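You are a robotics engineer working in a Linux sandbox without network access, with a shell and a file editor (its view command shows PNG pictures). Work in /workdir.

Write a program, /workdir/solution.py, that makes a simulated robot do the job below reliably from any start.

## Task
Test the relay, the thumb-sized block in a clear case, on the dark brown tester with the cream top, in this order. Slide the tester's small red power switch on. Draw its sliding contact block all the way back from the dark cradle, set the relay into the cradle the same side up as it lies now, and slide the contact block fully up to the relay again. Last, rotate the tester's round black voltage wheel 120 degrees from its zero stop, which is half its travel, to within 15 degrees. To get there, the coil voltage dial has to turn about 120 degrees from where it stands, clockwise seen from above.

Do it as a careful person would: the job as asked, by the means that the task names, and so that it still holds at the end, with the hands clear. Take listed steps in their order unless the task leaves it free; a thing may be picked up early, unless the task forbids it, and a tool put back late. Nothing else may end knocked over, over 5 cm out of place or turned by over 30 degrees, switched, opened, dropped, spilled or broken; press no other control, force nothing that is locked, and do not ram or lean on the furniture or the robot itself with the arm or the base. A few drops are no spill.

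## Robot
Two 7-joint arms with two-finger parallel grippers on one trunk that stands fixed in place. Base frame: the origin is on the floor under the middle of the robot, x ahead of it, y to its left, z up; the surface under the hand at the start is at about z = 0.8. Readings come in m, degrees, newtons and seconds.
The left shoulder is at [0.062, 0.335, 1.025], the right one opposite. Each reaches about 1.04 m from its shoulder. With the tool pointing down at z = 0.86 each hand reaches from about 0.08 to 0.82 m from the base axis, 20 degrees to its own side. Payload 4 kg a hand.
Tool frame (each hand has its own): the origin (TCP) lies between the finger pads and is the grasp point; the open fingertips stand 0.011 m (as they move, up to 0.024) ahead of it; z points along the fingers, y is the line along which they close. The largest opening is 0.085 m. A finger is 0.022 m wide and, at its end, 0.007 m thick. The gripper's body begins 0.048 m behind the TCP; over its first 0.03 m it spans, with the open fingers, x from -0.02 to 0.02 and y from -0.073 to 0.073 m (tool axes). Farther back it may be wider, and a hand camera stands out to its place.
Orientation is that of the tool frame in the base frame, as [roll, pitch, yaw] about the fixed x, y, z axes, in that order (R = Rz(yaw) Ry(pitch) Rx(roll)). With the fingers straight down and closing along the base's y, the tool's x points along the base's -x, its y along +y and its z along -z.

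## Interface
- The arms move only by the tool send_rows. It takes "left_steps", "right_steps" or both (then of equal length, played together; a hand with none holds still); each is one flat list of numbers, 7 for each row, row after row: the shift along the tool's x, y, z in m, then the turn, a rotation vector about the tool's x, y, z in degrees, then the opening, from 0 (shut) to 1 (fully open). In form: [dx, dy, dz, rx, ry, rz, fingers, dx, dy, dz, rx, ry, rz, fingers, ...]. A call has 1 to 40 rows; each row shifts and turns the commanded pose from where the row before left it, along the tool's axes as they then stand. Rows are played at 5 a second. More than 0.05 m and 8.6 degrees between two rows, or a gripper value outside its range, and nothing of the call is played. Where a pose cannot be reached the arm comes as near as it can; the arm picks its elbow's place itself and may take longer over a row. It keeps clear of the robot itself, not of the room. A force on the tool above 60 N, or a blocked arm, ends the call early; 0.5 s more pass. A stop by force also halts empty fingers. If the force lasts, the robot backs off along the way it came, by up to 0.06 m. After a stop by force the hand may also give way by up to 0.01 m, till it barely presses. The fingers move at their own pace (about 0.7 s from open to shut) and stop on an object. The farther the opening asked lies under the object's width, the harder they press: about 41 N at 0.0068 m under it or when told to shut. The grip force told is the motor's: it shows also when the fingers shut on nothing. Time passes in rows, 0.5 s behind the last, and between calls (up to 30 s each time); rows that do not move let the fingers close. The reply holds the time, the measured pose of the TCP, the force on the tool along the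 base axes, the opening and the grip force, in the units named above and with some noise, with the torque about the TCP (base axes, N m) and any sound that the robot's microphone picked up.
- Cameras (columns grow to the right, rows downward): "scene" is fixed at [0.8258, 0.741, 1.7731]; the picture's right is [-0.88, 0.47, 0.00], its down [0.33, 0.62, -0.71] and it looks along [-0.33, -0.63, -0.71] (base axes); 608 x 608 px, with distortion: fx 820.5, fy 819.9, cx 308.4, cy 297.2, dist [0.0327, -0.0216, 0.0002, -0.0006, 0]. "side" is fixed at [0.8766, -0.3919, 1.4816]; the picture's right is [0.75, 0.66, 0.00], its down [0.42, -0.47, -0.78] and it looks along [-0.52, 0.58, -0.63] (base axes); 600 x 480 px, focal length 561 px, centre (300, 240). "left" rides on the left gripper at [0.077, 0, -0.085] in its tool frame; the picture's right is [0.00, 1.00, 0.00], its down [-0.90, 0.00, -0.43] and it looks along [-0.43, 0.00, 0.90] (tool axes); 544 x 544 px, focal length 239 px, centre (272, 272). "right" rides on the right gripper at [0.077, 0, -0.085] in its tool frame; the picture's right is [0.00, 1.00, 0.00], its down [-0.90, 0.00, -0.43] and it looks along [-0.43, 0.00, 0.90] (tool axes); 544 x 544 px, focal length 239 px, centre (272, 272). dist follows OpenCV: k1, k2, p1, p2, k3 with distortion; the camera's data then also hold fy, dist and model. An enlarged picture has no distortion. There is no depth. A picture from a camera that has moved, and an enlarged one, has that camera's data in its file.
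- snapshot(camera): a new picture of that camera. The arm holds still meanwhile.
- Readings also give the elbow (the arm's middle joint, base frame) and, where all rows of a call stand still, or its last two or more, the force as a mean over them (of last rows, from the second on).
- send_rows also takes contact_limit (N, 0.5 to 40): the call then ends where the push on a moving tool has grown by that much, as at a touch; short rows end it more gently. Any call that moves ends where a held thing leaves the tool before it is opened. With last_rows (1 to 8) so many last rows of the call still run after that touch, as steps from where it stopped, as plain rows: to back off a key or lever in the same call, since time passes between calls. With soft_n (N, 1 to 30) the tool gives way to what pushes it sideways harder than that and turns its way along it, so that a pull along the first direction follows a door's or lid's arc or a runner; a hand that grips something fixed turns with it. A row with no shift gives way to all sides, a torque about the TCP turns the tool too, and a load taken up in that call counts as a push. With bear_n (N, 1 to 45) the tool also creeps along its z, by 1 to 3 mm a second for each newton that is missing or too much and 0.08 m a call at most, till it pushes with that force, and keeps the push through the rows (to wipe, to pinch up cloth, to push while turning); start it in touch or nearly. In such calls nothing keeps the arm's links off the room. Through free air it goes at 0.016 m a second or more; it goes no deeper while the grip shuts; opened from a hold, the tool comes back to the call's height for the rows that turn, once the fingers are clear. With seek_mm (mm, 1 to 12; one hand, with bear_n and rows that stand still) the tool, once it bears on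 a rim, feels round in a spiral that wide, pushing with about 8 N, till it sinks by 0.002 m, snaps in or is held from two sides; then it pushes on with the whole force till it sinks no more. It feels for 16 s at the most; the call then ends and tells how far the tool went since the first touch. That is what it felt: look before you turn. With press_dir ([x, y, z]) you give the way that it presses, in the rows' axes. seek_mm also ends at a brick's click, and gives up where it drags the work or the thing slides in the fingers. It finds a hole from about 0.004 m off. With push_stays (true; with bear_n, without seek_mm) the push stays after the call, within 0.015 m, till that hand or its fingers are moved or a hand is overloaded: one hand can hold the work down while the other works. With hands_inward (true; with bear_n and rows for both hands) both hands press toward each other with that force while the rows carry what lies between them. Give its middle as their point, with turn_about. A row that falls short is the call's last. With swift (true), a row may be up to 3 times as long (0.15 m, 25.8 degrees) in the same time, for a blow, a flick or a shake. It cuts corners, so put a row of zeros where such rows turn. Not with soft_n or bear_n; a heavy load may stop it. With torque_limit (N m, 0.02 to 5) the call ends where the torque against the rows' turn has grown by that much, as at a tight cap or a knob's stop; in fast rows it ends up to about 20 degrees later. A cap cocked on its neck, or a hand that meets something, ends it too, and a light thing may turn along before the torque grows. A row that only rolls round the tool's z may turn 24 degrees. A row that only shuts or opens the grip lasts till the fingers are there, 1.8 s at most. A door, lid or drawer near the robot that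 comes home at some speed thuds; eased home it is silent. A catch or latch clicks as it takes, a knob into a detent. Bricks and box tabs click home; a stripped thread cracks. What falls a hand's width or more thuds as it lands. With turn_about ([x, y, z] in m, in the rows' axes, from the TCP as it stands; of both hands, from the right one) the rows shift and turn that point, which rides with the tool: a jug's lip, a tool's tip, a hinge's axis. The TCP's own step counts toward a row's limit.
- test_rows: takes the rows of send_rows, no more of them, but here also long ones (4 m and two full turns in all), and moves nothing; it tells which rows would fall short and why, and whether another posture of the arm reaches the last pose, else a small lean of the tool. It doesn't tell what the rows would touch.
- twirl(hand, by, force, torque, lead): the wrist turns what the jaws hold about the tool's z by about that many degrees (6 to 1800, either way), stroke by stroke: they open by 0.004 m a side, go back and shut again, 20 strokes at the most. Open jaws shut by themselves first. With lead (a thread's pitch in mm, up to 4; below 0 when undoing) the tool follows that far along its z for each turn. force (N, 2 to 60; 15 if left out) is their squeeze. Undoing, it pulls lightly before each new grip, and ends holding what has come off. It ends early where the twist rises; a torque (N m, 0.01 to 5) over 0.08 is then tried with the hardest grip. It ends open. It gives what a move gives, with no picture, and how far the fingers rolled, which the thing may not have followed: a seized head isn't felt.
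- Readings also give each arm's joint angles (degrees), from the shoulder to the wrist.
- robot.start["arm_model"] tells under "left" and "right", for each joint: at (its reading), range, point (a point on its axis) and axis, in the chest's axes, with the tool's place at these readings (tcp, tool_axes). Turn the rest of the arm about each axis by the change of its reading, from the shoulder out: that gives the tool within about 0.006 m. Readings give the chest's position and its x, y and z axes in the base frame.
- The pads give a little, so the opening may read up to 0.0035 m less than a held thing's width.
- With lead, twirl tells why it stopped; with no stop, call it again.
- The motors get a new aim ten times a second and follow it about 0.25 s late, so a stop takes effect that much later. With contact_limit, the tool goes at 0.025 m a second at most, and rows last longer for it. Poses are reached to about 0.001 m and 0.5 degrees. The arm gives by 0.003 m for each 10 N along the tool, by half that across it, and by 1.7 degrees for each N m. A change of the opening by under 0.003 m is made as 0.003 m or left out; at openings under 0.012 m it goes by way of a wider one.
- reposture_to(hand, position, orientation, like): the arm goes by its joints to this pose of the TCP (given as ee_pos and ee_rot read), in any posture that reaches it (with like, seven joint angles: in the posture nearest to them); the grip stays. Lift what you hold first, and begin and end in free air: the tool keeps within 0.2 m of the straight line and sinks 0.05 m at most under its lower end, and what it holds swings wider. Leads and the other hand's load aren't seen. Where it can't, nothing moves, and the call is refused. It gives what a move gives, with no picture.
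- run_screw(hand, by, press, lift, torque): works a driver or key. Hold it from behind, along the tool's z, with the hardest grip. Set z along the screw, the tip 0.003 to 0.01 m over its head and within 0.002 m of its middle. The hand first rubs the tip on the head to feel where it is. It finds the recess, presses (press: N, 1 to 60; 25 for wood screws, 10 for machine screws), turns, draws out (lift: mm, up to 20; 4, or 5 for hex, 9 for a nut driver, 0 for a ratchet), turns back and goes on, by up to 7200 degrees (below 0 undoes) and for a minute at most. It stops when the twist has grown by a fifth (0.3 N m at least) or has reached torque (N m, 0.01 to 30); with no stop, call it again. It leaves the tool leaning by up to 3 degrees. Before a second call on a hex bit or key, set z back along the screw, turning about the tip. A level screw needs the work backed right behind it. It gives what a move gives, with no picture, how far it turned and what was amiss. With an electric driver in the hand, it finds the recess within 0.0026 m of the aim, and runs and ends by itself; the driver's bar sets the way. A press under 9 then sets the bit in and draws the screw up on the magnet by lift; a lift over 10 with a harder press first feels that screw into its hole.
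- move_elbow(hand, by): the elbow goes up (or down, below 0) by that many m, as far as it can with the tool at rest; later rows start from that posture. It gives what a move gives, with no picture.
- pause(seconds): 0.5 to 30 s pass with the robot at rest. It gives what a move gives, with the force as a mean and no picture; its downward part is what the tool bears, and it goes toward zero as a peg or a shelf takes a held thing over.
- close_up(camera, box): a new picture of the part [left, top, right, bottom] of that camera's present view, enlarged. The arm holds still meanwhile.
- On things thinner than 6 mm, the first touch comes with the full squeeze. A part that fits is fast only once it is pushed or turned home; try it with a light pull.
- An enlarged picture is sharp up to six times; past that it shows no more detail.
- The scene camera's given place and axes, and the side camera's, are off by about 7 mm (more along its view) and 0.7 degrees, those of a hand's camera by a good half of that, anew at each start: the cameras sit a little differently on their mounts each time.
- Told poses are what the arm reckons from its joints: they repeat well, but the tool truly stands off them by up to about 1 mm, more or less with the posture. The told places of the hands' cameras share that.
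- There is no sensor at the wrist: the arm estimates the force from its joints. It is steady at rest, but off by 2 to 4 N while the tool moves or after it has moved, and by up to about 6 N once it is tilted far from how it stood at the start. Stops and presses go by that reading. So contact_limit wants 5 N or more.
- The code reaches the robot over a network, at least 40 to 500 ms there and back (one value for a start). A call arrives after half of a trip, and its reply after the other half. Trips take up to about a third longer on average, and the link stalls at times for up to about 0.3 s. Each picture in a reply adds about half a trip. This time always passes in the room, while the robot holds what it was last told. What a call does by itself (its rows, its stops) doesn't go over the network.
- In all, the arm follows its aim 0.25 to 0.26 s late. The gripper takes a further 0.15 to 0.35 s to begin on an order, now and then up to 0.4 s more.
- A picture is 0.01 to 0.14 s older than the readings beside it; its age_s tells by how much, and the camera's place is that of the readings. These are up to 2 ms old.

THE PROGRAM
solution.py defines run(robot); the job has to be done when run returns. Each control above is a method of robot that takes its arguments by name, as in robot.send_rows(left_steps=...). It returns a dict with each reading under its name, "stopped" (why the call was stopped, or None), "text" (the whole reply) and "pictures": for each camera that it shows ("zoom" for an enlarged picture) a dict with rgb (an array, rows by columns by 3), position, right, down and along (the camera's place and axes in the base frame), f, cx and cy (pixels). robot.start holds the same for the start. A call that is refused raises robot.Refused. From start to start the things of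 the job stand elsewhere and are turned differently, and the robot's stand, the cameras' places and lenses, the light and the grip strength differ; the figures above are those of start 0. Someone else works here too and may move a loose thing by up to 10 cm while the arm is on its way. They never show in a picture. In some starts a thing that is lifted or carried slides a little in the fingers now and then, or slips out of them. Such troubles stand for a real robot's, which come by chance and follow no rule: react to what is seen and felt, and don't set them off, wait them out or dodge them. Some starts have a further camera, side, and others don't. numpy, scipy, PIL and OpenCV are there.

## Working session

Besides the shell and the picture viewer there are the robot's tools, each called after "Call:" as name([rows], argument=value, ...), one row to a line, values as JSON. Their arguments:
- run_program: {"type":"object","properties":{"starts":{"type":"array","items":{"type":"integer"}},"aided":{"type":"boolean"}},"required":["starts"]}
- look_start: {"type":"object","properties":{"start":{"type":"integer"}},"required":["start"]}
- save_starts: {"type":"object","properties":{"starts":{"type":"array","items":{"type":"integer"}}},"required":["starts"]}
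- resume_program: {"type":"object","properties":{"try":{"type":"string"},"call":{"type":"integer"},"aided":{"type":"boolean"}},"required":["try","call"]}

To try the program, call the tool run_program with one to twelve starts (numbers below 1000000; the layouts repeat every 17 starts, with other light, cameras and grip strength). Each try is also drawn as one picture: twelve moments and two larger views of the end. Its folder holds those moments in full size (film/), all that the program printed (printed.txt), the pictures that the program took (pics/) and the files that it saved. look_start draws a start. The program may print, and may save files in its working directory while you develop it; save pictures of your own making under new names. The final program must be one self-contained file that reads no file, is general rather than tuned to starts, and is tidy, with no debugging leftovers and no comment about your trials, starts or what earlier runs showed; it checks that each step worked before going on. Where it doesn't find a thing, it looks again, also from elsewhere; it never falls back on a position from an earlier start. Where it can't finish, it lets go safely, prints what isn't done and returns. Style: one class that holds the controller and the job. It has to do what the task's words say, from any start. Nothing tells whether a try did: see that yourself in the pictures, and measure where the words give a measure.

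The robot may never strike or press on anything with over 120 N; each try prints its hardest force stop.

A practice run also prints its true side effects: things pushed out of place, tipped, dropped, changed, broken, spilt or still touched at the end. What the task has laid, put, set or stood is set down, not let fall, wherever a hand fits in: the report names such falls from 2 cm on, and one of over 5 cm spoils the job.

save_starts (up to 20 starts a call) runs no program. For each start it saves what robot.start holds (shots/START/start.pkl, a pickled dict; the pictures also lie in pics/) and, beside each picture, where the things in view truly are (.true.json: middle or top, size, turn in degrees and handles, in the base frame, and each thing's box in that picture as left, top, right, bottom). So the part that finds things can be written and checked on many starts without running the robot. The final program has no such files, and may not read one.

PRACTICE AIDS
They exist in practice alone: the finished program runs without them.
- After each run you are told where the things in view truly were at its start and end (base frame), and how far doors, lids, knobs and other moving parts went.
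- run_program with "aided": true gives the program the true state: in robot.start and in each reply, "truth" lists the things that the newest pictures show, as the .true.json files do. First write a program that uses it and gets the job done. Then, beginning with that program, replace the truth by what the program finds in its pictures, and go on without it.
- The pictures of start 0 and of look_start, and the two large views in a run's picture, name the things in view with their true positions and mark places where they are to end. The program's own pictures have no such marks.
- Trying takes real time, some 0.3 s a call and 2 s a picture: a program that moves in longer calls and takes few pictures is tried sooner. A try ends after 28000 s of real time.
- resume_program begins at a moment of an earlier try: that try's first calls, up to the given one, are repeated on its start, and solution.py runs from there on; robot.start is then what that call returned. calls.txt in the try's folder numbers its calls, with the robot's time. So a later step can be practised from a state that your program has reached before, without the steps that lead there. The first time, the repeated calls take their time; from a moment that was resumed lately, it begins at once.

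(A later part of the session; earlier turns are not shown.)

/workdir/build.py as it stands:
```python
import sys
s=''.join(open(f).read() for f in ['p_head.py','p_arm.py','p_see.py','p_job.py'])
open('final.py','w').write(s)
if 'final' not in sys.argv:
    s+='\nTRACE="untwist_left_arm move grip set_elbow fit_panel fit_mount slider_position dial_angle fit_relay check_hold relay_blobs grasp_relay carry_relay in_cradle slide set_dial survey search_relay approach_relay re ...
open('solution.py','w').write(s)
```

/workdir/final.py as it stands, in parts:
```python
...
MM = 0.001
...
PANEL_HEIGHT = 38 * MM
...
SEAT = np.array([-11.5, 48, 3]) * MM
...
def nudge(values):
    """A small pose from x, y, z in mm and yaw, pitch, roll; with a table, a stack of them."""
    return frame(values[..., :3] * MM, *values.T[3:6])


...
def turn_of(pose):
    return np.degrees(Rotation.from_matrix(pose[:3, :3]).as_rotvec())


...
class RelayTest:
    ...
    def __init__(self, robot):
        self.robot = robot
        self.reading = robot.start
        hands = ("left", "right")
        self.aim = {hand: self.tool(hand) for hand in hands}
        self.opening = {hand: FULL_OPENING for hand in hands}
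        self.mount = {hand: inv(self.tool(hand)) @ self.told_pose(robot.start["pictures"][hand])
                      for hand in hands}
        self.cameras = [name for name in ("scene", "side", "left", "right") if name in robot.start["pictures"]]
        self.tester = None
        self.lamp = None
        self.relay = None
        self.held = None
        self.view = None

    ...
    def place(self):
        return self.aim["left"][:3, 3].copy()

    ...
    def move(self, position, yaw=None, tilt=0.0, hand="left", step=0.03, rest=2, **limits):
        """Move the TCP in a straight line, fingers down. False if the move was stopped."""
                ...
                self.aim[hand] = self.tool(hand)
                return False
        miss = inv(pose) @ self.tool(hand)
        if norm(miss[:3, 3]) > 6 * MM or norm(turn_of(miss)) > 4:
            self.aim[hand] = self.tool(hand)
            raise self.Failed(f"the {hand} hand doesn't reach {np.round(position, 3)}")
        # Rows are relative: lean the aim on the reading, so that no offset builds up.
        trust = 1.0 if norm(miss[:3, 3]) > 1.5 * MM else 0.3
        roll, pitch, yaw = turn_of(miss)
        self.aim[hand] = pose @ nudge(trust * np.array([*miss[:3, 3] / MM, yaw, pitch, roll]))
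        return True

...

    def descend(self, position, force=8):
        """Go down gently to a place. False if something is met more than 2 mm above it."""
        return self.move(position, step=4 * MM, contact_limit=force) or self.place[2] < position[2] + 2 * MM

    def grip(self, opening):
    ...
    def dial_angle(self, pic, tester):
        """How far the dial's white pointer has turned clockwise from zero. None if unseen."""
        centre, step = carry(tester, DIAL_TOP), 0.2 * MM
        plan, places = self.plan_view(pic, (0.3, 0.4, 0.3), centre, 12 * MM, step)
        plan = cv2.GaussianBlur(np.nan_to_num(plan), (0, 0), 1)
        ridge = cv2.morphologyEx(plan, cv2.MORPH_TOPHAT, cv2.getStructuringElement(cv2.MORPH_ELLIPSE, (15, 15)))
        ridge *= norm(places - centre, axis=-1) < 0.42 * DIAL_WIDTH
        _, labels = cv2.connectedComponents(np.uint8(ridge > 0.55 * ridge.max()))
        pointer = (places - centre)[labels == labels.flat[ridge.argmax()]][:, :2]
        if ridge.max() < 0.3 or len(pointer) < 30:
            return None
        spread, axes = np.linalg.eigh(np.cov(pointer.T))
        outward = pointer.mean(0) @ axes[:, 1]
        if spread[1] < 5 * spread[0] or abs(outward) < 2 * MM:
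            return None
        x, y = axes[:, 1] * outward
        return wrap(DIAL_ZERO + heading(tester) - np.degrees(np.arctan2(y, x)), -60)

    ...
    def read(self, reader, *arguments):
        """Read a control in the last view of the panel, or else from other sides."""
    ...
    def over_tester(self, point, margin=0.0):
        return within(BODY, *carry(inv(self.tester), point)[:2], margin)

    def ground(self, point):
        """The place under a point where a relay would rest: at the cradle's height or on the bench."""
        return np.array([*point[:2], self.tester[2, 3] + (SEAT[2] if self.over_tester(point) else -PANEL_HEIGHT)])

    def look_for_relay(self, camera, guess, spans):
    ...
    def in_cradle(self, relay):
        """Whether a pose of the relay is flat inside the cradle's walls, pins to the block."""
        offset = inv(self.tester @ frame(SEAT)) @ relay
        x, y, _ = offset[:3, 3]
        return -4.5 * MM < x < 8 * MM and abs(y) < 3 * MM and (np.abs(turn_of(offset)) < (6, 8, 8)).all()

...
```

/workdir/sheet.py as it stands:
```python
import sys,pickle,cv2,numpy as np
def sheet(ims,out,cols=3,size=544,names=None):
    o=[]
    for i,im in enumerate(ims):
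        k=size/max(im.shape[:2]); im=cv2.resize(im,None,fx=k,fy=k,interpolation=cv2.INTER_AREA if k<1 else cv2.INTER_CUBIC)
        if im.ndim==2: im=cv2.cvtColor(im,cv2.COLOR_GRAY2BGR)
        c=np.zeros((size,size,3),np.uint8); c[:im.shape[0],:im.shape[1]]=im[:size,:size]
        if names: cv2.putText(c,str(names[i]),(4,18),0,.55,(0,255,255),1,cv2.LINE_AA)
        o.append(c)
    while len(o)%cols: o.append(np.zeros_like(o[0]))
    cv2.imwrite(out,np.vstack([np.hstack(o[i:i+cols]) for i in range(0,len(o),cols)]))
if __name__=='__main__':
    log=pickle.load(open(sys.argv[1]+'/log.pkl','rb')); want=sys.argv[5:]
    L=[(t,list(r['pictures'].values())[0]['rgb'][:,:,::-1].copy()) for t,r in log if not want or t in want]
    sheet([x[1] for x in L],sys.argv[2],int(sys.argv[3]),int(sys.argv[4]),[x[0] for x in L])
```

```bash
cd /workdir && python3 - <<'E'
def sub(f,a,b):
    s=open(f).read(); assert s.count(a)==1,(f,a,s.count(a)); open(f,'w').write(s.replace(a,b))
sub('p_head.py','''        self.cameras = [name for name in ("scene", "side", "left", "right") if name in robot.start["pictures"]]
''','''        self.cameras = [name for name in ("scene", "side", *hands) if name in robot.start["pictures"]]
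''')
sub('p_arm.py','''    def descend(self, position, force=8):
        """Go down gently to a place. False if something is met more than 2 mm above it."""
        return self.move(position, step=4 * MM, contact_limit=force) or self.place[2] < position[2] + 2 * MM
''','''    def descend(self, position):
        """Go down gently to a place. False if something is met more than 2 mm above it."""
        return self.move(position, step=4 * MM, contact_limit=8) or self.place[2] < position[2] + 2 * MM
''')
sub('p_arm.py','''        roll, pitch, yaw = turn_of(miss)
        self.aim[hand] = pose @ nudge(trust * np.array([*miss[:3, 3] / MM, yaw, pitch, roll]))
''','''        self.aim[hand] = pose @ nudge(trust * np.append(miss[:3, 3] / MM, turn_of(miss)[::-1]))
''')
sub('p_see.py','''        ridge = cv2.morphologyEx(plan, cv2.MORPH_TOPHAT, cv2.getStructuringElement(cv2.MORPH_ELLIPSE, (15, 15)))
''','''        disc = cv2.getStructuringElement(cv2.MORPH_ELLIPSE, (15, 15))
        ridge = cv2.morphologyEx(plan, cv2.MORPH_TOPHAT, disc)
''')
sub('p_job.py','''        return np.array([*point[:2], self.tester[2, 3] + (SEAT[2] if self.over_tester(point) else -PANEL_HEIGHT)])
''','''        level = SEAT[2] if self.over_tester(point) else -PANEL_HEIGHT
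        return np.array([*point[:2], self.tester[2, 3] + level])
''')
sub('p_job.py','return -4.5 * MM < x < 8 * MM and abs(y)','return -6.5 * MM < x < 8 * MM and abs(y)')
E
python3 build.py final; awk 'length>105{print FILENAME": "FNR": "length": "$0}' final.py
python3 - <<'E'
import ast,re
s=open('/workdir/final.py').read()
t=ast.parse(s)
names=set()
for n in ast.walk(t):
    if isinstance(n,(ast.FunctionDef,ast.ClassDef)): names.add(n.name)
for n in t.body:
    if isinstance(n,ast.Assign):
        for x in ast.walk(n.targets[0]):
            if isinstance(x,ast.Name): names.add(x.id)
    if isinstance(n,(ast.Import,ast.ImportFrom)):
        for a in n.names: names.add(a.asname or a.name)
for n in sorted(names):
    c=len(re.findall(r'\b'+n+r'\b',s))
    if c<2: print('unused',n)
E
```

```text
unused __init__
```

```bash
cd /workdir && ls shots | head -50; ls runs; cat t12.py; cat t18.py | head -40; cat offline.py | head -60
```

```text
0
1
10
1000
11
12
13
14
15
16
17
18
19
2
20
21
22
23
24
25
26
27
28
29
3
30
31
32
33
4
5
50001
6
7
777777
8
9
002_start1
004_start1
005_start2
006_start1
007_start0
007_start10
007_start13
007_start2
007_start3
007_start9
008_start9
009_start11
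009_start12
009_start14
009_start15
009_start16
009_start4
009_start5
009_start6
009_start7
009_start8
009_start9
010_start1
010_start15
010_start2
010_start4
011_start0
011_start3
011_start4
011_start7
012_start4
012_start7
013_start4
014_start101
014_start102
014_start103
014_start104
014_start105
014_start106
014_start107
014_start108
014_start109
from offline import *
for r in allruns(int(sys.argv[1]) if len(sys.argv)>1 else 1):
    L=runlog(r); s=int(r.split('start')[1]); out=[]
    last={n:x.get('centre') or x.get('top') for n,x in truth(s).items()} if s in starts else {}
    for i,e in enumerate(L):
        for n in ('clear relay','relay cradle'):
            x=e['truth'].get(n)
            if not x: continue
            p=x.get('centre') or x.get('top')
            if n in last and norm(np.subtract(p,last[n]))>.004 and not(n=='clear relay' and (e['where'][-1:]==['check_hold'] or p[2]>.84)):
                out.append(f"{i}:{'/'.join(e['where'][-1:])} {n} {last[n]}->{p} yaw {x.get('yaw')} tilt {x.get('tilt')}")
            last[n]=p
    if out: print(r,*out,sep='\n    ')
from offline import *
from multiprocessing import Pool
cv2.setNumThreads(1)
X=[]
for r in allruns(10):
    for i,e in enumerate(runlog(r)):
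        w=e['where'][-1] if e['where'] else ''; c=e['truth'].get('clear relay')
        if w=='approach_relay' and c and e['cam']=='left' and e['pic']['f']>450:
            X.append((r,i,e['pic'],e['tester'],c))
MIR=np.diag([1,-1,1,1.])
def job(a):
    r,i,pic,T,c=a
    on=c['centre'][2]>.84
    g=frame([*c['centre'][:2],T[2,3]+(.003 if on else -.038)])
    m,q=J.fit_relay(pic,g,(8,8,0,180,0,0))
    mm,_=J.fit_relay(pic,q@MIR,(3,3,0,5,0,0))
    m6,q6=J.fit_relay(pic,q,(1,1,1,1,1,1))
    l=inv(T)@q6
    return (c['tilt'],*carry(inv(T),c['centre'])*1000,m,mm,m6,*carry(inv(T),q[:3,3])[:2]*1000,carry(l,(0,0,.0105))[2]*1000,*turn_of(inv(q)@q6)[:2])
with Pool(2) as p: R=np.array(p.map(job,X))
print('tilt x y z | m mirror m6 | x y level | z6 roll pitch')
flat=(R[:,0]<1)&(R[:,3]>11)&(R[:,3]<14)
print(flat.sum());print(R[flat].min(0).round(2));print(R[flat].max(0).round(2))
b=(R[:,0]<1)&(R[:,3]<0);print(b.sum(),R[b][:,4:7].min(0),R[b][:,4:7].max(0))
print(R[R[:,0]>1].round(2))
import numpy as np,pickle,os,time,types,glob,sys
exec(''.join(open(f).read() for f in ['p_head.py','p_arm.py','p_see.py','p_job.py']))
from tools_truth import truth
from sheet import sheet
np.set_printoptions(precision=3,suppress=True,linewidth=200)
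J=RelayTest.__new__(RelayTest); J.mount={}
starts=sorted(map(int,os.listdir('shots')))
def load(s): return pickle.load(open(f'shots/{s}/start.pkl','rb'))
def true_tester(s):
    c=truth(s)['relay cradle']; return frame([c['top'][0],c['top'][1],.838],c['yaw']+90)@frame([.012,-.048,0])
def runlog(r):
    L=pickle.load(open((r if str(r).startswith('runs') else glob.glob(f'runs/*_start{r}')and sorted(glob.glob(f'runs/*_start{r}/log.pkl'))[-1][:-8])+'/log.pkl','rb'))
    for e in L: e['pic']['rgb']=cv2.imdecode(e['pic']['rgb'],1)
    return L
def allruns(first=6): return [p[:-8] for p in sorted(glob.glob('runs/*/log.pkl')) if int(p[5:8])>=first]
def overlay(pic,pose,k=1.0,gamma=1.0):
    im=cv2.resize(pic['rgb'][:,:,::-1].copy(),None,fx=k,fy=k,interpolation=cv2.INTER_CUBIC); im=(255*(im/255)**gamma).astype(np.uint8)
    if pose is not None:
        pts,_=along_lines(RELAY_LINES,1.5)
        for q in J.project(pic,carry(pose,pts*MM)): cv2.circle(im,tuple(int(v) for v in np.clip((q+.5)*k,-999,9999)),1,(0,255,0),-1)
    return im
if __name__=='__main__':
    L=runlog(sys.argv[1]); ids=[int(i) for i in sys.argv[4:]] or range(len(L))
    sheet([L[i]['pic']['rgb'][:,:,::-1].copy() for i in ids],'v/s.png',int(sys.argv[2]),int(sys.argv[3]),[f"{i} {L[i]['cam']} {'/'.join(L[i]['where'][-1:])}" for i in ids])
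```

```bash
cd /workdir && python3 build.py && tail -3 solution.py
```

```text
    spy = Spy(robot); d = spy.dev = Dev(spy)
    try: d.run()
    finally: pickle.dump(d.log, open("log.pkl", "wb"))
```

Call:
run_program(starts=[110,111,112,113,114,115,116,117])

```text
start 110: the program ran to its end; ended at 175 s after 99 calls; force stops 0; side effects: none; picture: runs/015_start110/film.png
truly, at the start (base frame, m): relay tester power switch middle [0.564, 0.088, 0.845], slid to 0.0 (shut 0.0, open 0.012); contact block middle [0.617, 0.128, 0.855], slid to 0.0195 (shut 0.0, open 0.02); clear relay middle [0.255, -0.021, 0.81], turned -39.0 degrees; relay cradle top [0.588, 0.128, 0.841], turned -90.0 degrees; coil voltage dial middle [0.584, 0.032, 0.846], turned to 0.0 degrees (shut 0.0, open 240.0); test socket lid middle [0.613, -0.244, 0.853], turned to -0.0 degrees (shut 0.0, open 105.0); chip tester test key middle [0.568, -0.238, 0.84], slid to -0.0 (shut 0.0, open 0.002); chip tester power switch middle [0.567, -0.306, 0.845], slid to 0.0 (shut 0.0, open 0.012); spare memory chip middle [0.576, -0.118, 0.806], turned -82.0 degrees; spare memory chip middle [0.55, -0.118, 0.806], turned -98.0 degrees; spare memory chip middle [0.524, -0.118, 0.806], turned -90.0 degrees; chip tester middle [0.595, -0.28, 0.828], turned -90.0 degrees; chip tray middle [0.55, -0.09, 0.805], turned -90.0 degrees; window EPROM middle [0.577, -0.068, 0.806], turned -94.0 degrees; window EPROM middle [0.55, -0.068, 0.806], turned -89.0 degrees; window EPROM middle [0.523, -0.068, 0.806], turned -94.0 degrees
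truly, at the end (base frame, m): relay tester power switch middle [0.564, 0.076, 0.845], slid to 0.012 (shut 0.0, open 0.012); contact block middle [0.617, 0.128, 0.855], slid to 0.0194 (shut 0.0, open 0.02); clear relay middle [0.585, 0.127, 0.851], turned -90.0 degrees; relay cradle top [0.588, 0.128, 0.841], turned -90.0 degrees; coil voltage dial middle [0.584, 0.032, 0.846], turned to 120.9 degrees (shut 0.0, open 240.0); sprung relay contacts middle [0.608, 0.127, 0.852], slid to 0.0018 (shut 0.0, open 0.004); relay tester middle [0.594, 0.08, 0.822], turned -90.0 degrees; window EPROM middle [0.577, -0.068, 0.806], turned -94.0 degrees; window EPROM middle [0.55, -0.068, 0.806], turned -89.0 degrees; window EPROM middle [0.523, -0.068, 0.806], turned -94.0 degrees; chip tray middle [0.55, -0.09, 0.805], turned -90.0 degrees; spare memory chip middle [0.576, -0.118, 0.806], turned -82.0 degrees; spare memory chip middle [0.55, -0.118, 0.806], turned -98.0 degrees; spare memory chip middle [0.524, -0.118, 0.806], turned -90.0 degrees; red scrap tray middle [0.85, 0.145, 0.813], turned -90.0 degrees; relay tester cord middle [0.874, 0.056, 0.816]
truly, parts that move: relay tester power switch slides from 0 (shut) to 12 (open) mm: 0 at the start, 0 to 12 on the way, 12 at the end; contact block slides from 0 (shut) to 20 (open) mm: 19.5 at the start, -0 to 19.5 on the way, 19.4 at the end; coil voltage dial turns from 0 (shut) to 240 (open) degrees: 0 at the start, 0 to 120.9 on the way, 120.9 at the end; test socket lid turns from 0 (shut) to 105 (open) degrees: -0 at the start, -0 to -0 on the way, -0 at the end; chip tester test key slides from 0 (shut) to 2 (open) mm: -0 at the start, -0 to -0 on the way, -0 at the end; chip tester power switch slides from 0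 (shut) to 12 (open) mm: 0 at the start, 0 to 0 on the way, 0 at the end; UV eraser power switch slides from 0 (shut) to 12 (open) mm: 0 at the start, 0 to 0 on the way, 0 at the end; sprung relay contacts slides from 0 (shut) to 4 (open) mm: -0 at the start, -0 to 1.9 on the way, 1.8 at the end
The relay is in the tester, the power is on and the dial is set.

start 111: the program ran to its end; ended at 102 s after 58 calls; force stops 0; side effects: none; picture: runs/015_start111/film.png
truly, at the start (base frame, m): relay tester power switch middle [0.514, 0.138, 0.845], slid to 0.0 (shut 0.0, open 0.012); contact block middle [0.567, 0.178, 0.855], slid to 0.0195 (shut 0.0, open 0.02); clear relay middle [0.266, -0.072, 0.81], turned 11.0 degrees; relay cradle top [0.538, 0.178, 0.841], turned -90.0 degrees; coil voltage dial middle [0.534, 0.082, 0.846], turned to 0.0 degrees (shut 0.0, open 240.0); test socket lid middle [0.563, -0.194, 0.853], turned to -0.0 degrees (shut 0.0, open 105.0); chip tester test key middle [0.518, -0.188, 0.84], slid to -0.0 (shut 0.0, open 0.002); spare memory chip middle [0.526, -0.068, 0.806], turned -82.0 degrees; spare memory chip middle [0.5, -0.068, 0.806], turned -98.0 degrees; window EPROM middle [0.527, -0.018, 0.806], turned -94.0 degrees; spare memory chip middle [0.474, -0.068, 0.806], turned -90.0 degrees; chip tray middle [0.5, -0.04, 0.805], turned -90.0 degrees; window EPROM middle [0.5, -0.018, 0.806], turned -89.0 degrees; window EPROM middle [0.473, -0.018, 0.806], turned -94.0 degrees; chip tester power switch middle [0.517, -0.256, 0.845], slid to 0.0 (shut 0.0, open 0.012); chip tester middle [0.545, -0.23, 0.828], turned -90.0 degrees
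truly, at the end (base frame, m): relay tester power switch middle [0.514, 0.126, 0.845], slid to 0.012 (shut 0.0, open 0.012); contact block middle [0.586, 0.178, 0.855], slid to -0.0 (shut 0.0, open 0.02); clear relay middle [0.266, -0.072, 0.81], turned 11.0 degrees; relay cradle top [0.538, 0.178, 0.841], turned -90.0 degrees; coil voltage dial middle [0.534, 0.082, 0.846], turned to 0.0 degrees (shut 0.0, open 240.0); sprung relay contacts middle [0.575, 0.177, 0.852], slid to -0.0 (shut 0.0, open 0.004); relay tester middle [0.544, 0.13, 0.822], turned -90.0 degrees; window EPROM middle [0.473, -0.018, 0.806], turned -94.0 degrees; window EPROM middle [0.5, -0.018, 0.806], turned -89.0 degrees; window EPROM middle [0.527, -0.018, 0.806], turned -94.0 degrees; chip tray middle [0.5, -0.04, 0.805], turned -90.0 degrees; spare memory chip middle [0.474, -0.068, 0.806], turned -90.0 degrees; spare memory chip middle [0.5, -0.068, 0.806], turned -98.0 degrees; spare memory chip middle [0.526, -0.068, 0.806], turned -82.0 degrees; chip tester power switch middle [0.517, -0.256, 0.845], slid to 0.0 (shut 0.0, open 0.012); jumper board middle [0.517, -0.583, 0.811], turned -73.0 degrees
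truly, parts that move: relay tester power switch slides from 0 (shut) to 12 (open) mm: 0 at the start, 0 to 12 on the way, 12 at the end; contact block slides from 0 (shut) to 20 (open) mm: 19.5 at the start, -0 to 19.5 on the way, -0 at the end; coil voltage dial turns from 0 (shut) to 240 (open) degrees: 0 at the start, 0 to 0 on the way, 0 at the end; test socket lid turns from 0 (shut) to 105 (open) degrees: -0 at the start, -0 to -0 on the way, -0 at the end; chip tester test key slides from 0 (shut) to 2 (open) mm: -0 at the start, -0 to -0 on the way, -0 at the end; chip tester power switch slides from 0 (shut) to 12 (open) mm: 0 at the start, 0 to 0 on the way, 0 at the end; UV eraser power switch slides from 0 (shut) to 12 (open) mm: 0 at the start, 0 to 0 on the way, 0 at the end; UV eraser start key slides from 0 (shut) to 2 (open) mm: -0 at the start, -0 to -0 on the way, -0 at the end
Stopped: the left hand doesn't reach [ 0.27  -0.087  0.861]. Not done: setting the relay into the cradle, sliding the block up, turning the dial, the last check.

start 112: the program ran to its end; ended at 149 s after 96 calls; force stops 0; side effects: none; picture: runs/015_start112/film.png
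truly, at the start (base frame, m): relay tester power switch middle [0.564, 0.138, 0.845], slid to 0.0 (shut 0.0, open 0.012); contact block middle [0.617, 0.178, 0.855], slid to 0.0195 (shut 0.0, open 0.02); clear relay middle [0.445, -0.103, 0.81], turned -51.0 degrees; relay cradle top [0.588, 0.178, 0.841], turned -90.0 degrees; coil voltage dial middle [0.584, 0.082, 0.846], turned to 0.0 degrees (shut 0.0, open 240.0); chip tester test key middle [0.568, -0.188, 0.84], slid to -0.0 (shut 0.0, open 0.002); test socket lid middle [0.613, -0.194, 0.853], turned to -0.0 degrees (shut 0.0, open 105.0); spare memory chip middle [0.524, -0.068, 0.806], turned -90.0 degrees; spare memory chip middle [0.55, -0.068, 0.806], turned -98.0 degrees; spare memory chip middle [0.576, -0.068, 0.806], turned -82.0 degrees; chip tray middle [0.55, -0.04, 0.805], turned -90.0 degrees; window EPROM middle [0.523, -0.018, 0.806], turned -94.0 degrees; window EPROM middle [0.55, -0.018, 0.806], turned -89.0 degrees; chip tester power switch middle [0.567, -0.256, 0.845], slid to 0.0 (shut 0.0, open 0.012); window EPROM middle [0.577, -0.018, 0.806], turned -94.0 degrees; chip tester middle [0.595, -0.23, 0.828], turned -90.0 degrees
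truly, at the end (base frame, m): relay tester power switch middle [0.564, 0.126, 0.845], slid to 0.012 (shut 0.0, open 0.012); contact block middle [0.617, 0.178, 0.855], slid to 0.0194 (shut 0.0, open 0.02); clear relay middle [0.585, 0.179, 0.851], turned -90.0 degrees; relay cradle top [0.588, 0.178, 0.841], turned -90.0 degrees; coil voltage dial middle [0.584, 0.082, 0.846], turned to 120.0 degrees (shut 0.0, open 240.0); sprung relay contacts middle [0.608, 0.177, 0.852], slid to 0.0018 (shut 0.0, open 0.004); relay tester middle [0.594, 0.13, 0.822], turned -90.0 degrees; window EPROM middle [0.577, -0.018, 0.806], turned -94.0 degrees; window EPROM middle [0.55, -0.018, 0.806], turned -89.0 degrees; window EPROM middle [0.523, -0.018, 0.806], turned -94.0 degrees; chip tray middle [0.55, -0.04, 0.805], turned -90.0 degrees; spare memory chip middle [0.576, -0.068, 0.806], turned -82.0 degrees; spare memory chip middle [0.55, -0.068, 0.806], turned -98.0 degrees; UV eraser start key middle [0.807, -0.008, 0.874], slid to -0.0 (shut 0.0, open 0.002); spare memory chip middle [0.524, -0.068, 0.806], turned -90.0 degrees; red scrap tray middle [0.85, 0.195, 0.813], turned -90.0 degrees
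truly, parts that move: relay tester power switch slides from 0 (shut) to 12 (open) mm: 0 at the start, 0 to 12 on the way, 12 at the end; contact block slides from 0 (shut) to 20 (open) mm: 19.5 at the start, -0 to 19.5 on the way, 19.4 at the end; coil voltage dial turns from 0 (shut) to 240 (open) degrees: 0 at the start, 0 to 120 on the way, 120 at the end; chip tester test key slides from 0 (shut) to 2 (open) mm: -0 at the start, -0 to -0 on the way, -0 at the end; test socket lid turns from 0 (shut) to 105 (open) degrees: -0 at the start, -0 to -0 on the way, -0 at the end; chip tester power switch slides from 0 (shut) to 12 (open) mm: 0 at the start, 0 to 0 on the way, 0 at the end; sprung relay contacts slides from 0 (shut) to 4 (open) mm: -0 at the start, -0 to 1.9 on the way, 1.8 at the end; UV eraser start key slides from 0 (shut) to 2 (open) mm: -0 at the start, -0 to -0 on the way, -0 at the end
The relay is in the tester, the power is on and the dial is set.

start 113: the program ran to its end; ended at 165 s after 101 calls; force stops 0; side effects: none; picture: runs/015_start113/film.png
truly, at the start (base frame, m): relay tester power switch middle [0.614, 0.088, 0.845], slid to 0.0 (shut 0.0, open 0.012); contact block middle [0.667, 0.128, 0.855], slid to 0.0195 (shut 0.0, open 0.02); clear relay middle [0.337, -0.137, 0.81], turned 110.0 degrees; relay cradle top [0.638, 0.128, 0.841], turned -90.0 degrees; coil voltage dial middle [0.634, 0.032, 0.846], turned to 0.0 degrees (shut 0.0, open 240.0); sprung relay contacts middle [0.656, 0.127, 0.852], slid to -0.0 (shut 0.0, open 0.004); relay tester middle [0.644, 0.08, 0.822], turned -90.0 degrees; spare memory chip middle [0.574, -0.118, 0.806], turned -90.0 degrees; window EPROM middle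 [0.573, -0.068, 0.806], turned -94.0 degrees; chip tester test key middle [0.618, -0.238, 0.84], slid to -0.0 (shut 0.0, open 0.002); spare memory chip middle [0.6, -0.118, 0.806], turned -98.0 degrees; chip tray middle [0.6, -0.09, 0.805], turned -90.0 degrees; window EPROM middle [0.6, -0.068, 0.806], turned -89.0 degrees; chip tester power switch middle [0.617, -0.306, 0.845], slid to 0.0 (shut 0.0, open 0.012); spare memory chip middle [0.626, -0.118, 0.806], turned -82.0 degrees; test socket lid middle [0.663, -0.244, 0.853], turned to -0.0 degrees (shut 0.0, open 105.0)
truly, at the end (base frame, m): relay tester power switch middle [0.614, 0.076, 0.845], slid to 0.012 (shut 0.0, open 0.012); contact block middle [0.667, 0.128, 0.855], slid to 0.0194 (shut 0.0, open 0.02); clear relay middle [0.635, 0.128, 0.851], turned -90.0 degrees; relay cradle top [0.638, 0.128, 0.841], turned -90.0 degrees; coil voltage dial middle [0.634, 0.032, 0.846], turned to 118.8 degrees (shut 0.0, open 240.0); sprung relay contacts middle [0.658, 0.127, 0.852], slid to 0.0018 (shut 0.0, open 0.004); relay tester middle [0.644, 0.08, 0.822], turned -90.0 degrees; window EPROM middle [0.627, -0.068, 0.806], turned -94.0 degrees; window EPROM middle [0.6, -0.068, 0.806], turned -89.0 degrees; window EPROM middle [0.573, -0.068, 0.806], turned -94.0 degrees; chip tray middle [0.6, -0.09, 0.805], turned -90.0 degrees; spare memory chip middle [0.626, -0.118, 0.806], turned -82.0 degrees; spare memory chip middle [0.6, -0.118, 0.806], turned -98.0 degrees; UV eraser start key middle [0.857, -0.058, 0.874], slid to -0.0 (shut 0.0, open 0.002); spare memory chip middle [0.574, -0.118, 0.806], turned -90.0 degrees; red scrap tray middle [0.9, 0.145, 0.813], turned -90.0 degrees
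truly, parts that move: relay tester power switch slides from 0 (shut) to 12 (open) mm: 0 at the start, 0 to 12 on the way, 12 at the end; contact block slides from 0 (shut) to 20 (open) mm: 19.5 at the start, -0 to 19.5 on the way, 19.4 at the end; coil voltage dial turns from 0 (shut) to 240 (open) degrees: 0 at the start, 0 to 118.8 on the way, 118.8 at the end; sprung relay contacts slides from 0 (shut) to 4 (open) mm: -0 at the start, -0 to 1.9 on the way, 1.8 at the end; chip tester test key slides from 0 (shut) to 2 (open) mm: -0 at the start, -0 to -0 on the way, -0 at the end; chip tester power switch slides from 0 (shut) to 12 (open) mm: 0 at the start, 0 to 0 on the way, 0 at the end; test socket lid turns from 0 (shut) to 105 (open) degrees: -0 at the start, -0 to -0 on the way, -0 at the end; UV eraser start key slides from 0 (shut) to 2 (open) mm: -0 at the start, -0 to -0 on the way, -0 at the end
The relay is in the tester, the power is on and the dial is set.

start 114: the program ran to its end; ended at 149 s after 92 calls; force stops 0; side effects: none; picture: runs/015_start114/film.png
truly, at the start (base frame, m): relay tester power switch middle [0.564, 0.088, 0.845], slid to 0.0 (shut 0.0, open 0.012); contact block middle [0.617, 0.128, 0.855], slid to 0.0195 (shut 0.0, open 0.02); clear relay middle [0.326, 0.093, 0.81], turned 112.0 degrees; relay cradle top [0.588, 0.128, 0.841], turned -90.0 degrees; coil voltage dial middle [0.584, 0.032, 0.846], turned to 0.0 degrees (shut 0.0, open 240.0); window EPROM middle [0.523, -0.068, 0.806], turned -94.0 degrees; spare memory chip middle [0.524, -0.118, 0.806], turned -90.0 degrees; window EPROM middle [0.55, -0.068, 0.806], turned -89.0 degrees; spare memory chip middle [0.55, -0.118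, 0.806], turned -98.0 degrees; chip tray middle [0.55, -0.09, 0.805], turned -90.0 degrees; spare memory chip middle [0.576, -0.118, 0.806], turned -82.0 degrees; window EPROM middle [0.577, -0.068, 0.806], turned -94.0 degrees; chip tester test key middle [0.568, -0.238, 0.84], slid to -0.0 (shut 0.0, open 0.002); test socket lid middle [0.613, -0.244, 0.853], turned to -0.0 degrees (shut 0.0, open 105.0); chip tester power switch middle [0.567, -0.306, 0.845], slid to 0.0 (shut 0.0, open 0.012); relay tester middle [0.594, 0.08, 0.822], turned -90.0 degrees
truly, at the end (base frame, m): relay tester power switch middle [0.564, 0.076, 0.845], slid to 0.012 (shut 0.0, open 0.012); contact block middle [0.617, 0.128, 0.855], slid to 0.0194 (shut 0.0, open 0.02); clear relay middle [0.585, 0.128, 0.851], turned -90.0 degrees; relay cradle top [0.588, 0.128, 0.841], turned -90.0 degrees; coil voltage dial middle [0.584, 0.032, 0.846], turned to 121.1 degrees (shut 0.0, open 240.0); sprung relay contacts middle [0.608, 0.127, 0.852], slid to 0.0018 (shut 0.0, open 0.004); relay tester middle [0.594, 0.08, 0.822], turned -90.0 degrees; window EPROM middle [0.577, -0.068, 0.806], turned -94.0 degrees; window EPROM middle [0.55, -0.068, 0.806], turned -89.0 degrees; window EPROM middle [0.523, -0.068, 0.806], turned -94.0 degrees; chip tray middle [0.55, -0.09, 0.805], turned -90.0 degrees; spare memory chip middle [0.576, -0.118, 0.806], turned -82.0 degrees; spare memory chip middle [0.55, -0.118, 0.806], turned -98.0 degrees; UV eraser start key middle [0.807, -0.058, 0.874], slid to -0.0 (shut 0.0, open 0.002); spare memory chip middle [0.524, -0.118, 0.806], turned -90.0 degrees; red scrap tray middle [0.85, 0.145, 0.813], turned -90.0 degrees
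truly, parts that move: relay tester power switch slides from 0 (shut) to 12 (open) mm: 0 at the start, 0 to 12 on the way, 12 at the end; contact block slides from 0 (shut) to 20 (open) mm: 19.5 at the start, -0 to 19.5 on the way, 19.4 at the end; coil voltage dial turns from 0 (shut) to 240 (open) degrees: 0 at the start, 0 to 121.1 on the way, 121.1 at the end; chip tester test key slides from 0 (shut) to 2 (open) mm: -0 at the start, -0 to -0 on the way, -0 at the end; test socket lid turns from 0 (shut) to 105 (open) degrees: -0 at the start, -0 to -0 on the way, -0 at the end; chip tester power switch slides from 0 (shut) to 12 (open) mm: 0 at the start, 0 to 0 on the way, 0 at the end; sprung relay contacts slides from 0 (shut) to 4 (open) mm: -0 at the start, -0 to 1.9 on the way, 1.8 at the end; UV eraser start key slides from 0 (shut) to 2 (open) mm: -0 at the start, -0 to -0 on the way, -0 at the end
The relay is in the tester, the power is on and the dial is set.

start 115: the program ran to its end; ended at 171 s after 107 calls; force stops 0; side effects: none; picture: runs/015_start115/film.png
truly, at the start (base frame, m): relay tester power switch middle [0.564, 0.088, 0.845], slid to 0.0 (shut 0.0, open 0.012); contact block middle [0.617, 0.128, 0.855], slid to 0.0195 (shut 0.0, open 0.02); clear relay middle [0.33, -0.135, 0.81], turned 154.0 degrees; relay cradle top [0.588, 0.128, 0.841], turned -90.0 degrees; coil voltage dial middle [0.584, 0.032, 0.846], turned to 0.0 degrees (shut 0.0, open 240.0); chip tester test key middle [0.568, -0.238, 0.84], slid to -0.0 (shut 0.0, open 0.002); test socket lid middle [0.613, -0.244, 0.853], turned to -0.0 degrees (shut 0.0, open 105.0); chip tester power switch middle [0.567, -0.306, 0.845],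 slid to 0.0 (shut 0.0, open 0.012); spare memory chip middle [0.524, -0.118, 0.806], turned -90.0 degrees; chip tester middle [0.595, -0.28, 0.828], turned -90.0 degrees; spare memory chip middle [0.55, -0.118, 0.806], turned -98.0 degrees; spare memory chip middle [0.576, -0.118, 0.806], turned -82.0 degrees; chip tray middle [0.55, -0.09, 0.805], turned -90.0 degrees; window EPROM middle [0.523, -0.068, 0.806], turned -94.0 degrees; window EPROM middle [0.55, -0.068, 0.806], turned -89.0 degrees; window EPROM middle [0.577, -0.068, 0.806], turned -94.0 degrees
truly, at the end (base frame, m): relay tester power switch middle [0.564, 0.076, 0.845], slid to 0.012 (shut 0.0, open 0.012); contact block middle [0.617, 0.128, 0.855], slid to 0.0194 (shut 0.0, open 0.02); clear relay middle [0.585, 0.128, 0.851], turned -90.0 degrees; relay cradle top [0.588, 0.128, 0.841], turned -90.0 degrees; coil voltage dial middle [0.584, 0.032, 0.846], turned to 120.2 degrees (shut 0.0, open 240.0); sprung relay contacts middle [0.608, 0.127, 0.852], slid to 0.0018 (shut 0.0, open 0.004); relay tester middle [0.594, 0.08, 0.822], turned -90.0 degrees; window EPROM middle [0.577, -0.068, 0.806], turned -94.0 degrees; window EPROM middle [0.55, -0.068, 0.806], turned -89.0 degrees; window EPROM middle [0.523, -0.068, 0.806], turned -94.0 degrees; chip tray middle [0.55, -0.09, 0.805], turned -90.0 degrees; spare memory chip middle [0.576, -0.118, 0.806], turned -82.0 degrees; spare memory chip middle [0.55, -0.118, 0.806], turned -98.0 degrees; UV eraser start key middle [0.807, -0.058, 0.874], slid to -0.0 (shut 0.0, open 0.002); spare memory chip middle [0.524, -0.118, 0.806], turned -90.0 degrees; red scrap tray middle [0.85, 0.145, 0.813], turned -90.0 degrees
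truly, parts that move: relay tester power switch slides from 0 (shut) to 12 (open) mm: 0 at the start, 0 to 12 on the way, 12 at the end; contact block slides from 0 (shut) to 20 (open) mm: 19.5 at the start, -0 to 19.5 on the way, 19.4 at the end; coil voltage dial turns from 0 (shut) to 240 (open) degrees: 0 at the start, 0 to 120.2 on the way, 120.2 at the end; chip tester test key slides from 0 (shut) to 2 (open) mm: -0 at the start, -0 to -0 on the way, -0 at the end; test socket lid turns from 0 (shut) to 105 (open) degrees: -0 at the start, -0 to -0 on the way, -0 at the end; chip tester power switch slides from 0 (shut) to 12 (open) mm: 0 at the start, 0 to 0 on the way, 0 at the end; sprung relay contacts slides from 0 (shut) to 4 (open) mm: -0 at the start, -0 to 1.9 on the way, 1.8 at the end; UV eraser start key slides from 0 (shut) to 2 (open) mm: -0 at the start, -0 to -0 on the way, -0 at the end
The relay is in the tester, the power is on and the dial is set.

start 116: the program ran to its end; ended at 169 s after 96 calls; force stops 0; side effects: none; picture: runs/015_start116/film.png
truly, at the start (base frame, m): relay tester power switch middle [0.564, 0.088, 0.845], slid to 0.0 (shut 0.0, open 0.012); contact block middle [0.617, 0.128, 0.855], slid to 0.0195 (shut 0.0, open 0.02); clear relay middle [0.266, -0.009, 0.81], turned -54.0 degrees; relay cradle top [0.588, 0.128, 0.841], turned -90.0 degrees; coil voltage dial middle [0.584, 0.032, 0.846], turned to 0.0 degrees (shut 0.0, open 240.0); chip tester test key middle [0.568, -0.238, 0.84], slid to -0.0 (shut 0.0, open 0.002); test socket lid middle [0.613, -0.244, 0.853], turned to -0.0 degrees (shut 0.0, open 105.0); spare memory chip middle [0.524, -0.118, 0.806], turned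 -90.0 degrees; chip tester power switch middle [0.567, -0.306, 0.845], slid to 0.0 (shut 0.0, open 0.012); spare memory chip middle [0.55, -0.118, 0.806], turned -98.0 degrees; spare memory chip middle [0.576, -0.118, 0.806], turned -82.0 degrees; chip tray middle [0.55, -0.09, 0.805], turned -90.0 degrees; window EPROM middle [0.523, -0.068, 0.806], turned -94.0 degrees; window EPROM middle [0.55, -0.068, 0.806], turned -89.0 degrees; chip tester middle [0.595, -0.28, 0.828], turned -90.0 degrees; window EPROM middle [0.577, -0.068, 0.806], turned -94.0 degrees
truly, at the end (base frame, m): relay tester power switch middle [0.564, 0.076, 0.845], slid to 0.012 (shut 0.0, open 0.012); contact block middle [0.617, 0.128, 0.855], slid to 0.0194 (shut 0.0, open 0.02); clear relay middle [0.585, 0.127, 0.851], turned -90.0 degrees; relay cradle top [0.588, 0.128, 0.841], turned -90.0 degrees; coil voltage dial middle [0.584, 0.032, 0.846], turned to 119.9 degrees (shut 0.0, open 240.0); sprung relay contacts middle [0.608, 0.127, 0.852], slid to 0.0018 (shut 0.0, open 0.004); relay tester middle [0.594, 0.08, 0.822], turned -90.0 degrees; window EPROM middle [0.577, -0.068, 0.806], turned -94.0 degrees; window EPROM middle [0.55, -0.068, 0.806], turned -89.0 degrees; window EPROM middle [0.523, -0.068, 0.806], turned -94.0 degrees; chip tray middle [0.55, -0.09, 0.805], turned -90.0 degrees; spare memory chip middle [0.576, -0.118, 0.806], turned -82.0 degrees; spare memory chip middle [0.55, -0.118, 0.806], turned -98.0 degrees; spare memory chip middle [0.524, -0.118, 0.806], turned -90.0 degrees; red scrap tray middle [0.85, 0.145, 0.813], turned -90.0 degrees; relay tester cord middle [0.874, 0.056, 0.816]
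truly, parts that move: relay tester power switch slides from 0 (shut) to 12 (open) mm: 0 at the start, 0 to 12 on the way, 12 at the end; contact block slides from 0 (shut) to 20 (open) mm: 19.5 at the start, -0 to 19.5 on the way, 19.4 at the end; coil voltage dial turns from 0 (shut) to 240 (open) degrees: 0 at the start, 0 to 119.9 on the way, 119.9 at the end; chip tester test key slides from 0 (shut) to 2 (open) mm: -0 at the start, -0 to -0 on the way, -0 at the end; test socket lid turns from 0 (shut) to 105 (open) degrees: -0 at the start, -0 to -0 on the way, -0 at the end; chip tester power switch slides from 0 (shut) to 12 (open) mm: 0 at the start, 0 to 0 on the way, 0 at the end; sprung relay contacts slides from 0 (shut) to 4 (open) mm: -0 at the start, -0 to 1.9 on the way, 1.8 at the end; UV eraser start key slides from 0 (shut) to 2 (open) mm: -0 at the start, -0 to -0 on the way, -0 at the end
The relay is in the tester, the power is on and the dial is set.

start 117: the program ran to its end; ended at 189 s after 91 calls; force stops 0; side effects: none; picture: runs/015_start117/film.png
truly, at the start (base frame, m): relay tester power switch middle [0.564, 0.088, 0.845], slid to 0.0 (shut 0.0, open 0.012); contact block middle [0.617, 0.128, 0.855], slid to 0.0195 (shut 0.0, open 0.02); clear relay middle [0.402, 0.033, 0.81], turned -126.0 degrees; relay cradle top [0.588, 0.128, 0.841], turned -90.0 degrees; coil voltage dial middle [0.584, 0.032, 0.846], turned to 0.0 degrees (shut 0.0, open 240.0); chip tester test key middle [0.568, -0.238, 0.84], slid to -0.0 (shut 0.0, open 0.002); test socket lid middle [0.613, -0.244, 0.853], turned to -0.0 degrees (shut 0.0, open 105.0); spare memory chip middle [0.524, -0.118, 0.806], turned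 -90.0 degrees; chip tester power switch middle [0.567, -0.306, 0.845], slid to 0.0 (shut 0.0, open 0.012); spare memory chip middle [0.55, -0.118, 0.806], turned -98.0 degrees; spare memory chip middle [0.576, -0.118, 0.806], turned -82.0 degrees; chip tray middle [0.55, -0.09, 0.805], turned -90.0 degrees; window EPROM middle [0.523, -0.068, 0.806], turned -94.0 degrees; window EPROM middle [0.55, -0.068, 0.806], turned -89.0 degrees; chip tester middle [0.595, -0.28, 0.828], turned -90.0 degrees; window EPROM middle [0.577, -0.068, 0.806], turned -94.0 degrees
truly, at the end (base frame, m): relay tester power switch middle [0.564, 0.076, 0.845], slid to 0.012 (shut 0.0, open 0.012); contact block middle [0.617, 0.128, 0.855], slid to 0.0194 (shut 0.0, open 0.02); clear relay middle [0.585, 0.128, 0.851], turned -90.0 degrees; relay cradle top [0.588, 0.128, 0.841], turned -90.0 degrees; coil voltage dial middle [0.584, 0.032, 0.846], turned to 120.7 degrees (shut 0.0, open 240.0); sprung relay contacts middle [0.608, 0.127, 0.852], slid to 0.0018 (shut 0.0, open 0.004); relay tester middle [0.594, 0.08, 0.822], turned -90.0 degrees; window EPROM middle [0.577, -0.068, 0.806], turned -94.0 degrees; window EPROM middle [0.55, -0.068, 0.806], turned -89.0 degrees; window EPROM middle [0.523, -0.068, 0.806], turned -94.0 degrees; chip tray middle [0.55, -0.09, 0.805], turned -90.0 degrees; spare memory chip middle [0.576, -0.118, 0.806], turned -82.0 degrees; spare memory chip middle [0.55, -0.118, 0.806], turned -98.0 degrees; spare memory chip middle [0.524, -0.118, 0.806], turned -90.0 degrees; red scrap tray middle [0.85, 0.145, 0.813], turned -90.0 degrees; relay tester cord middle [0.874, 0.056, 0.816]
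truly, parts that move: relay tester power switch slides from 0 (shut) to 12 (open) mm: 0 at the start, 0 to 12 on the way, 12 at the end; contact block slides from 0 (shut) to 20 (open) mm: 19.5 at the start, -0 to 19.5 on the way, 19.4 at the end; coil voltage dial turns from 0 (shut) to 240 (open) degrees: 0 at the start, 0 to 120.7 on the way, 120.7 at the end; chip tester test key slides from 0 (shut) to 2 (open) mm: -0 at the start, -0 to -0 on the way, -0 at the end; test socket lid turns from 0 (shut) to 105 (open) degrees: -0 at the start, -0 to -0 on the way, -0 at the end; chip tester power switch slides from 0 (shut) to 12 (open) mm: 0 at the start, 0 to 0 on the way, 0 at the end; sprung relay contacts slides from 0 (shut) to 4 (open) mm: -0 at the start, -0 to 1.9 on the way, 1.8 at the end; UV eraser start key slides from 0 (shut) to 2 (open) mm: -0 at the start, -0 to -0 on the way, -0 at the end
The relay is in the tester, the power is on and the dial is set.
```

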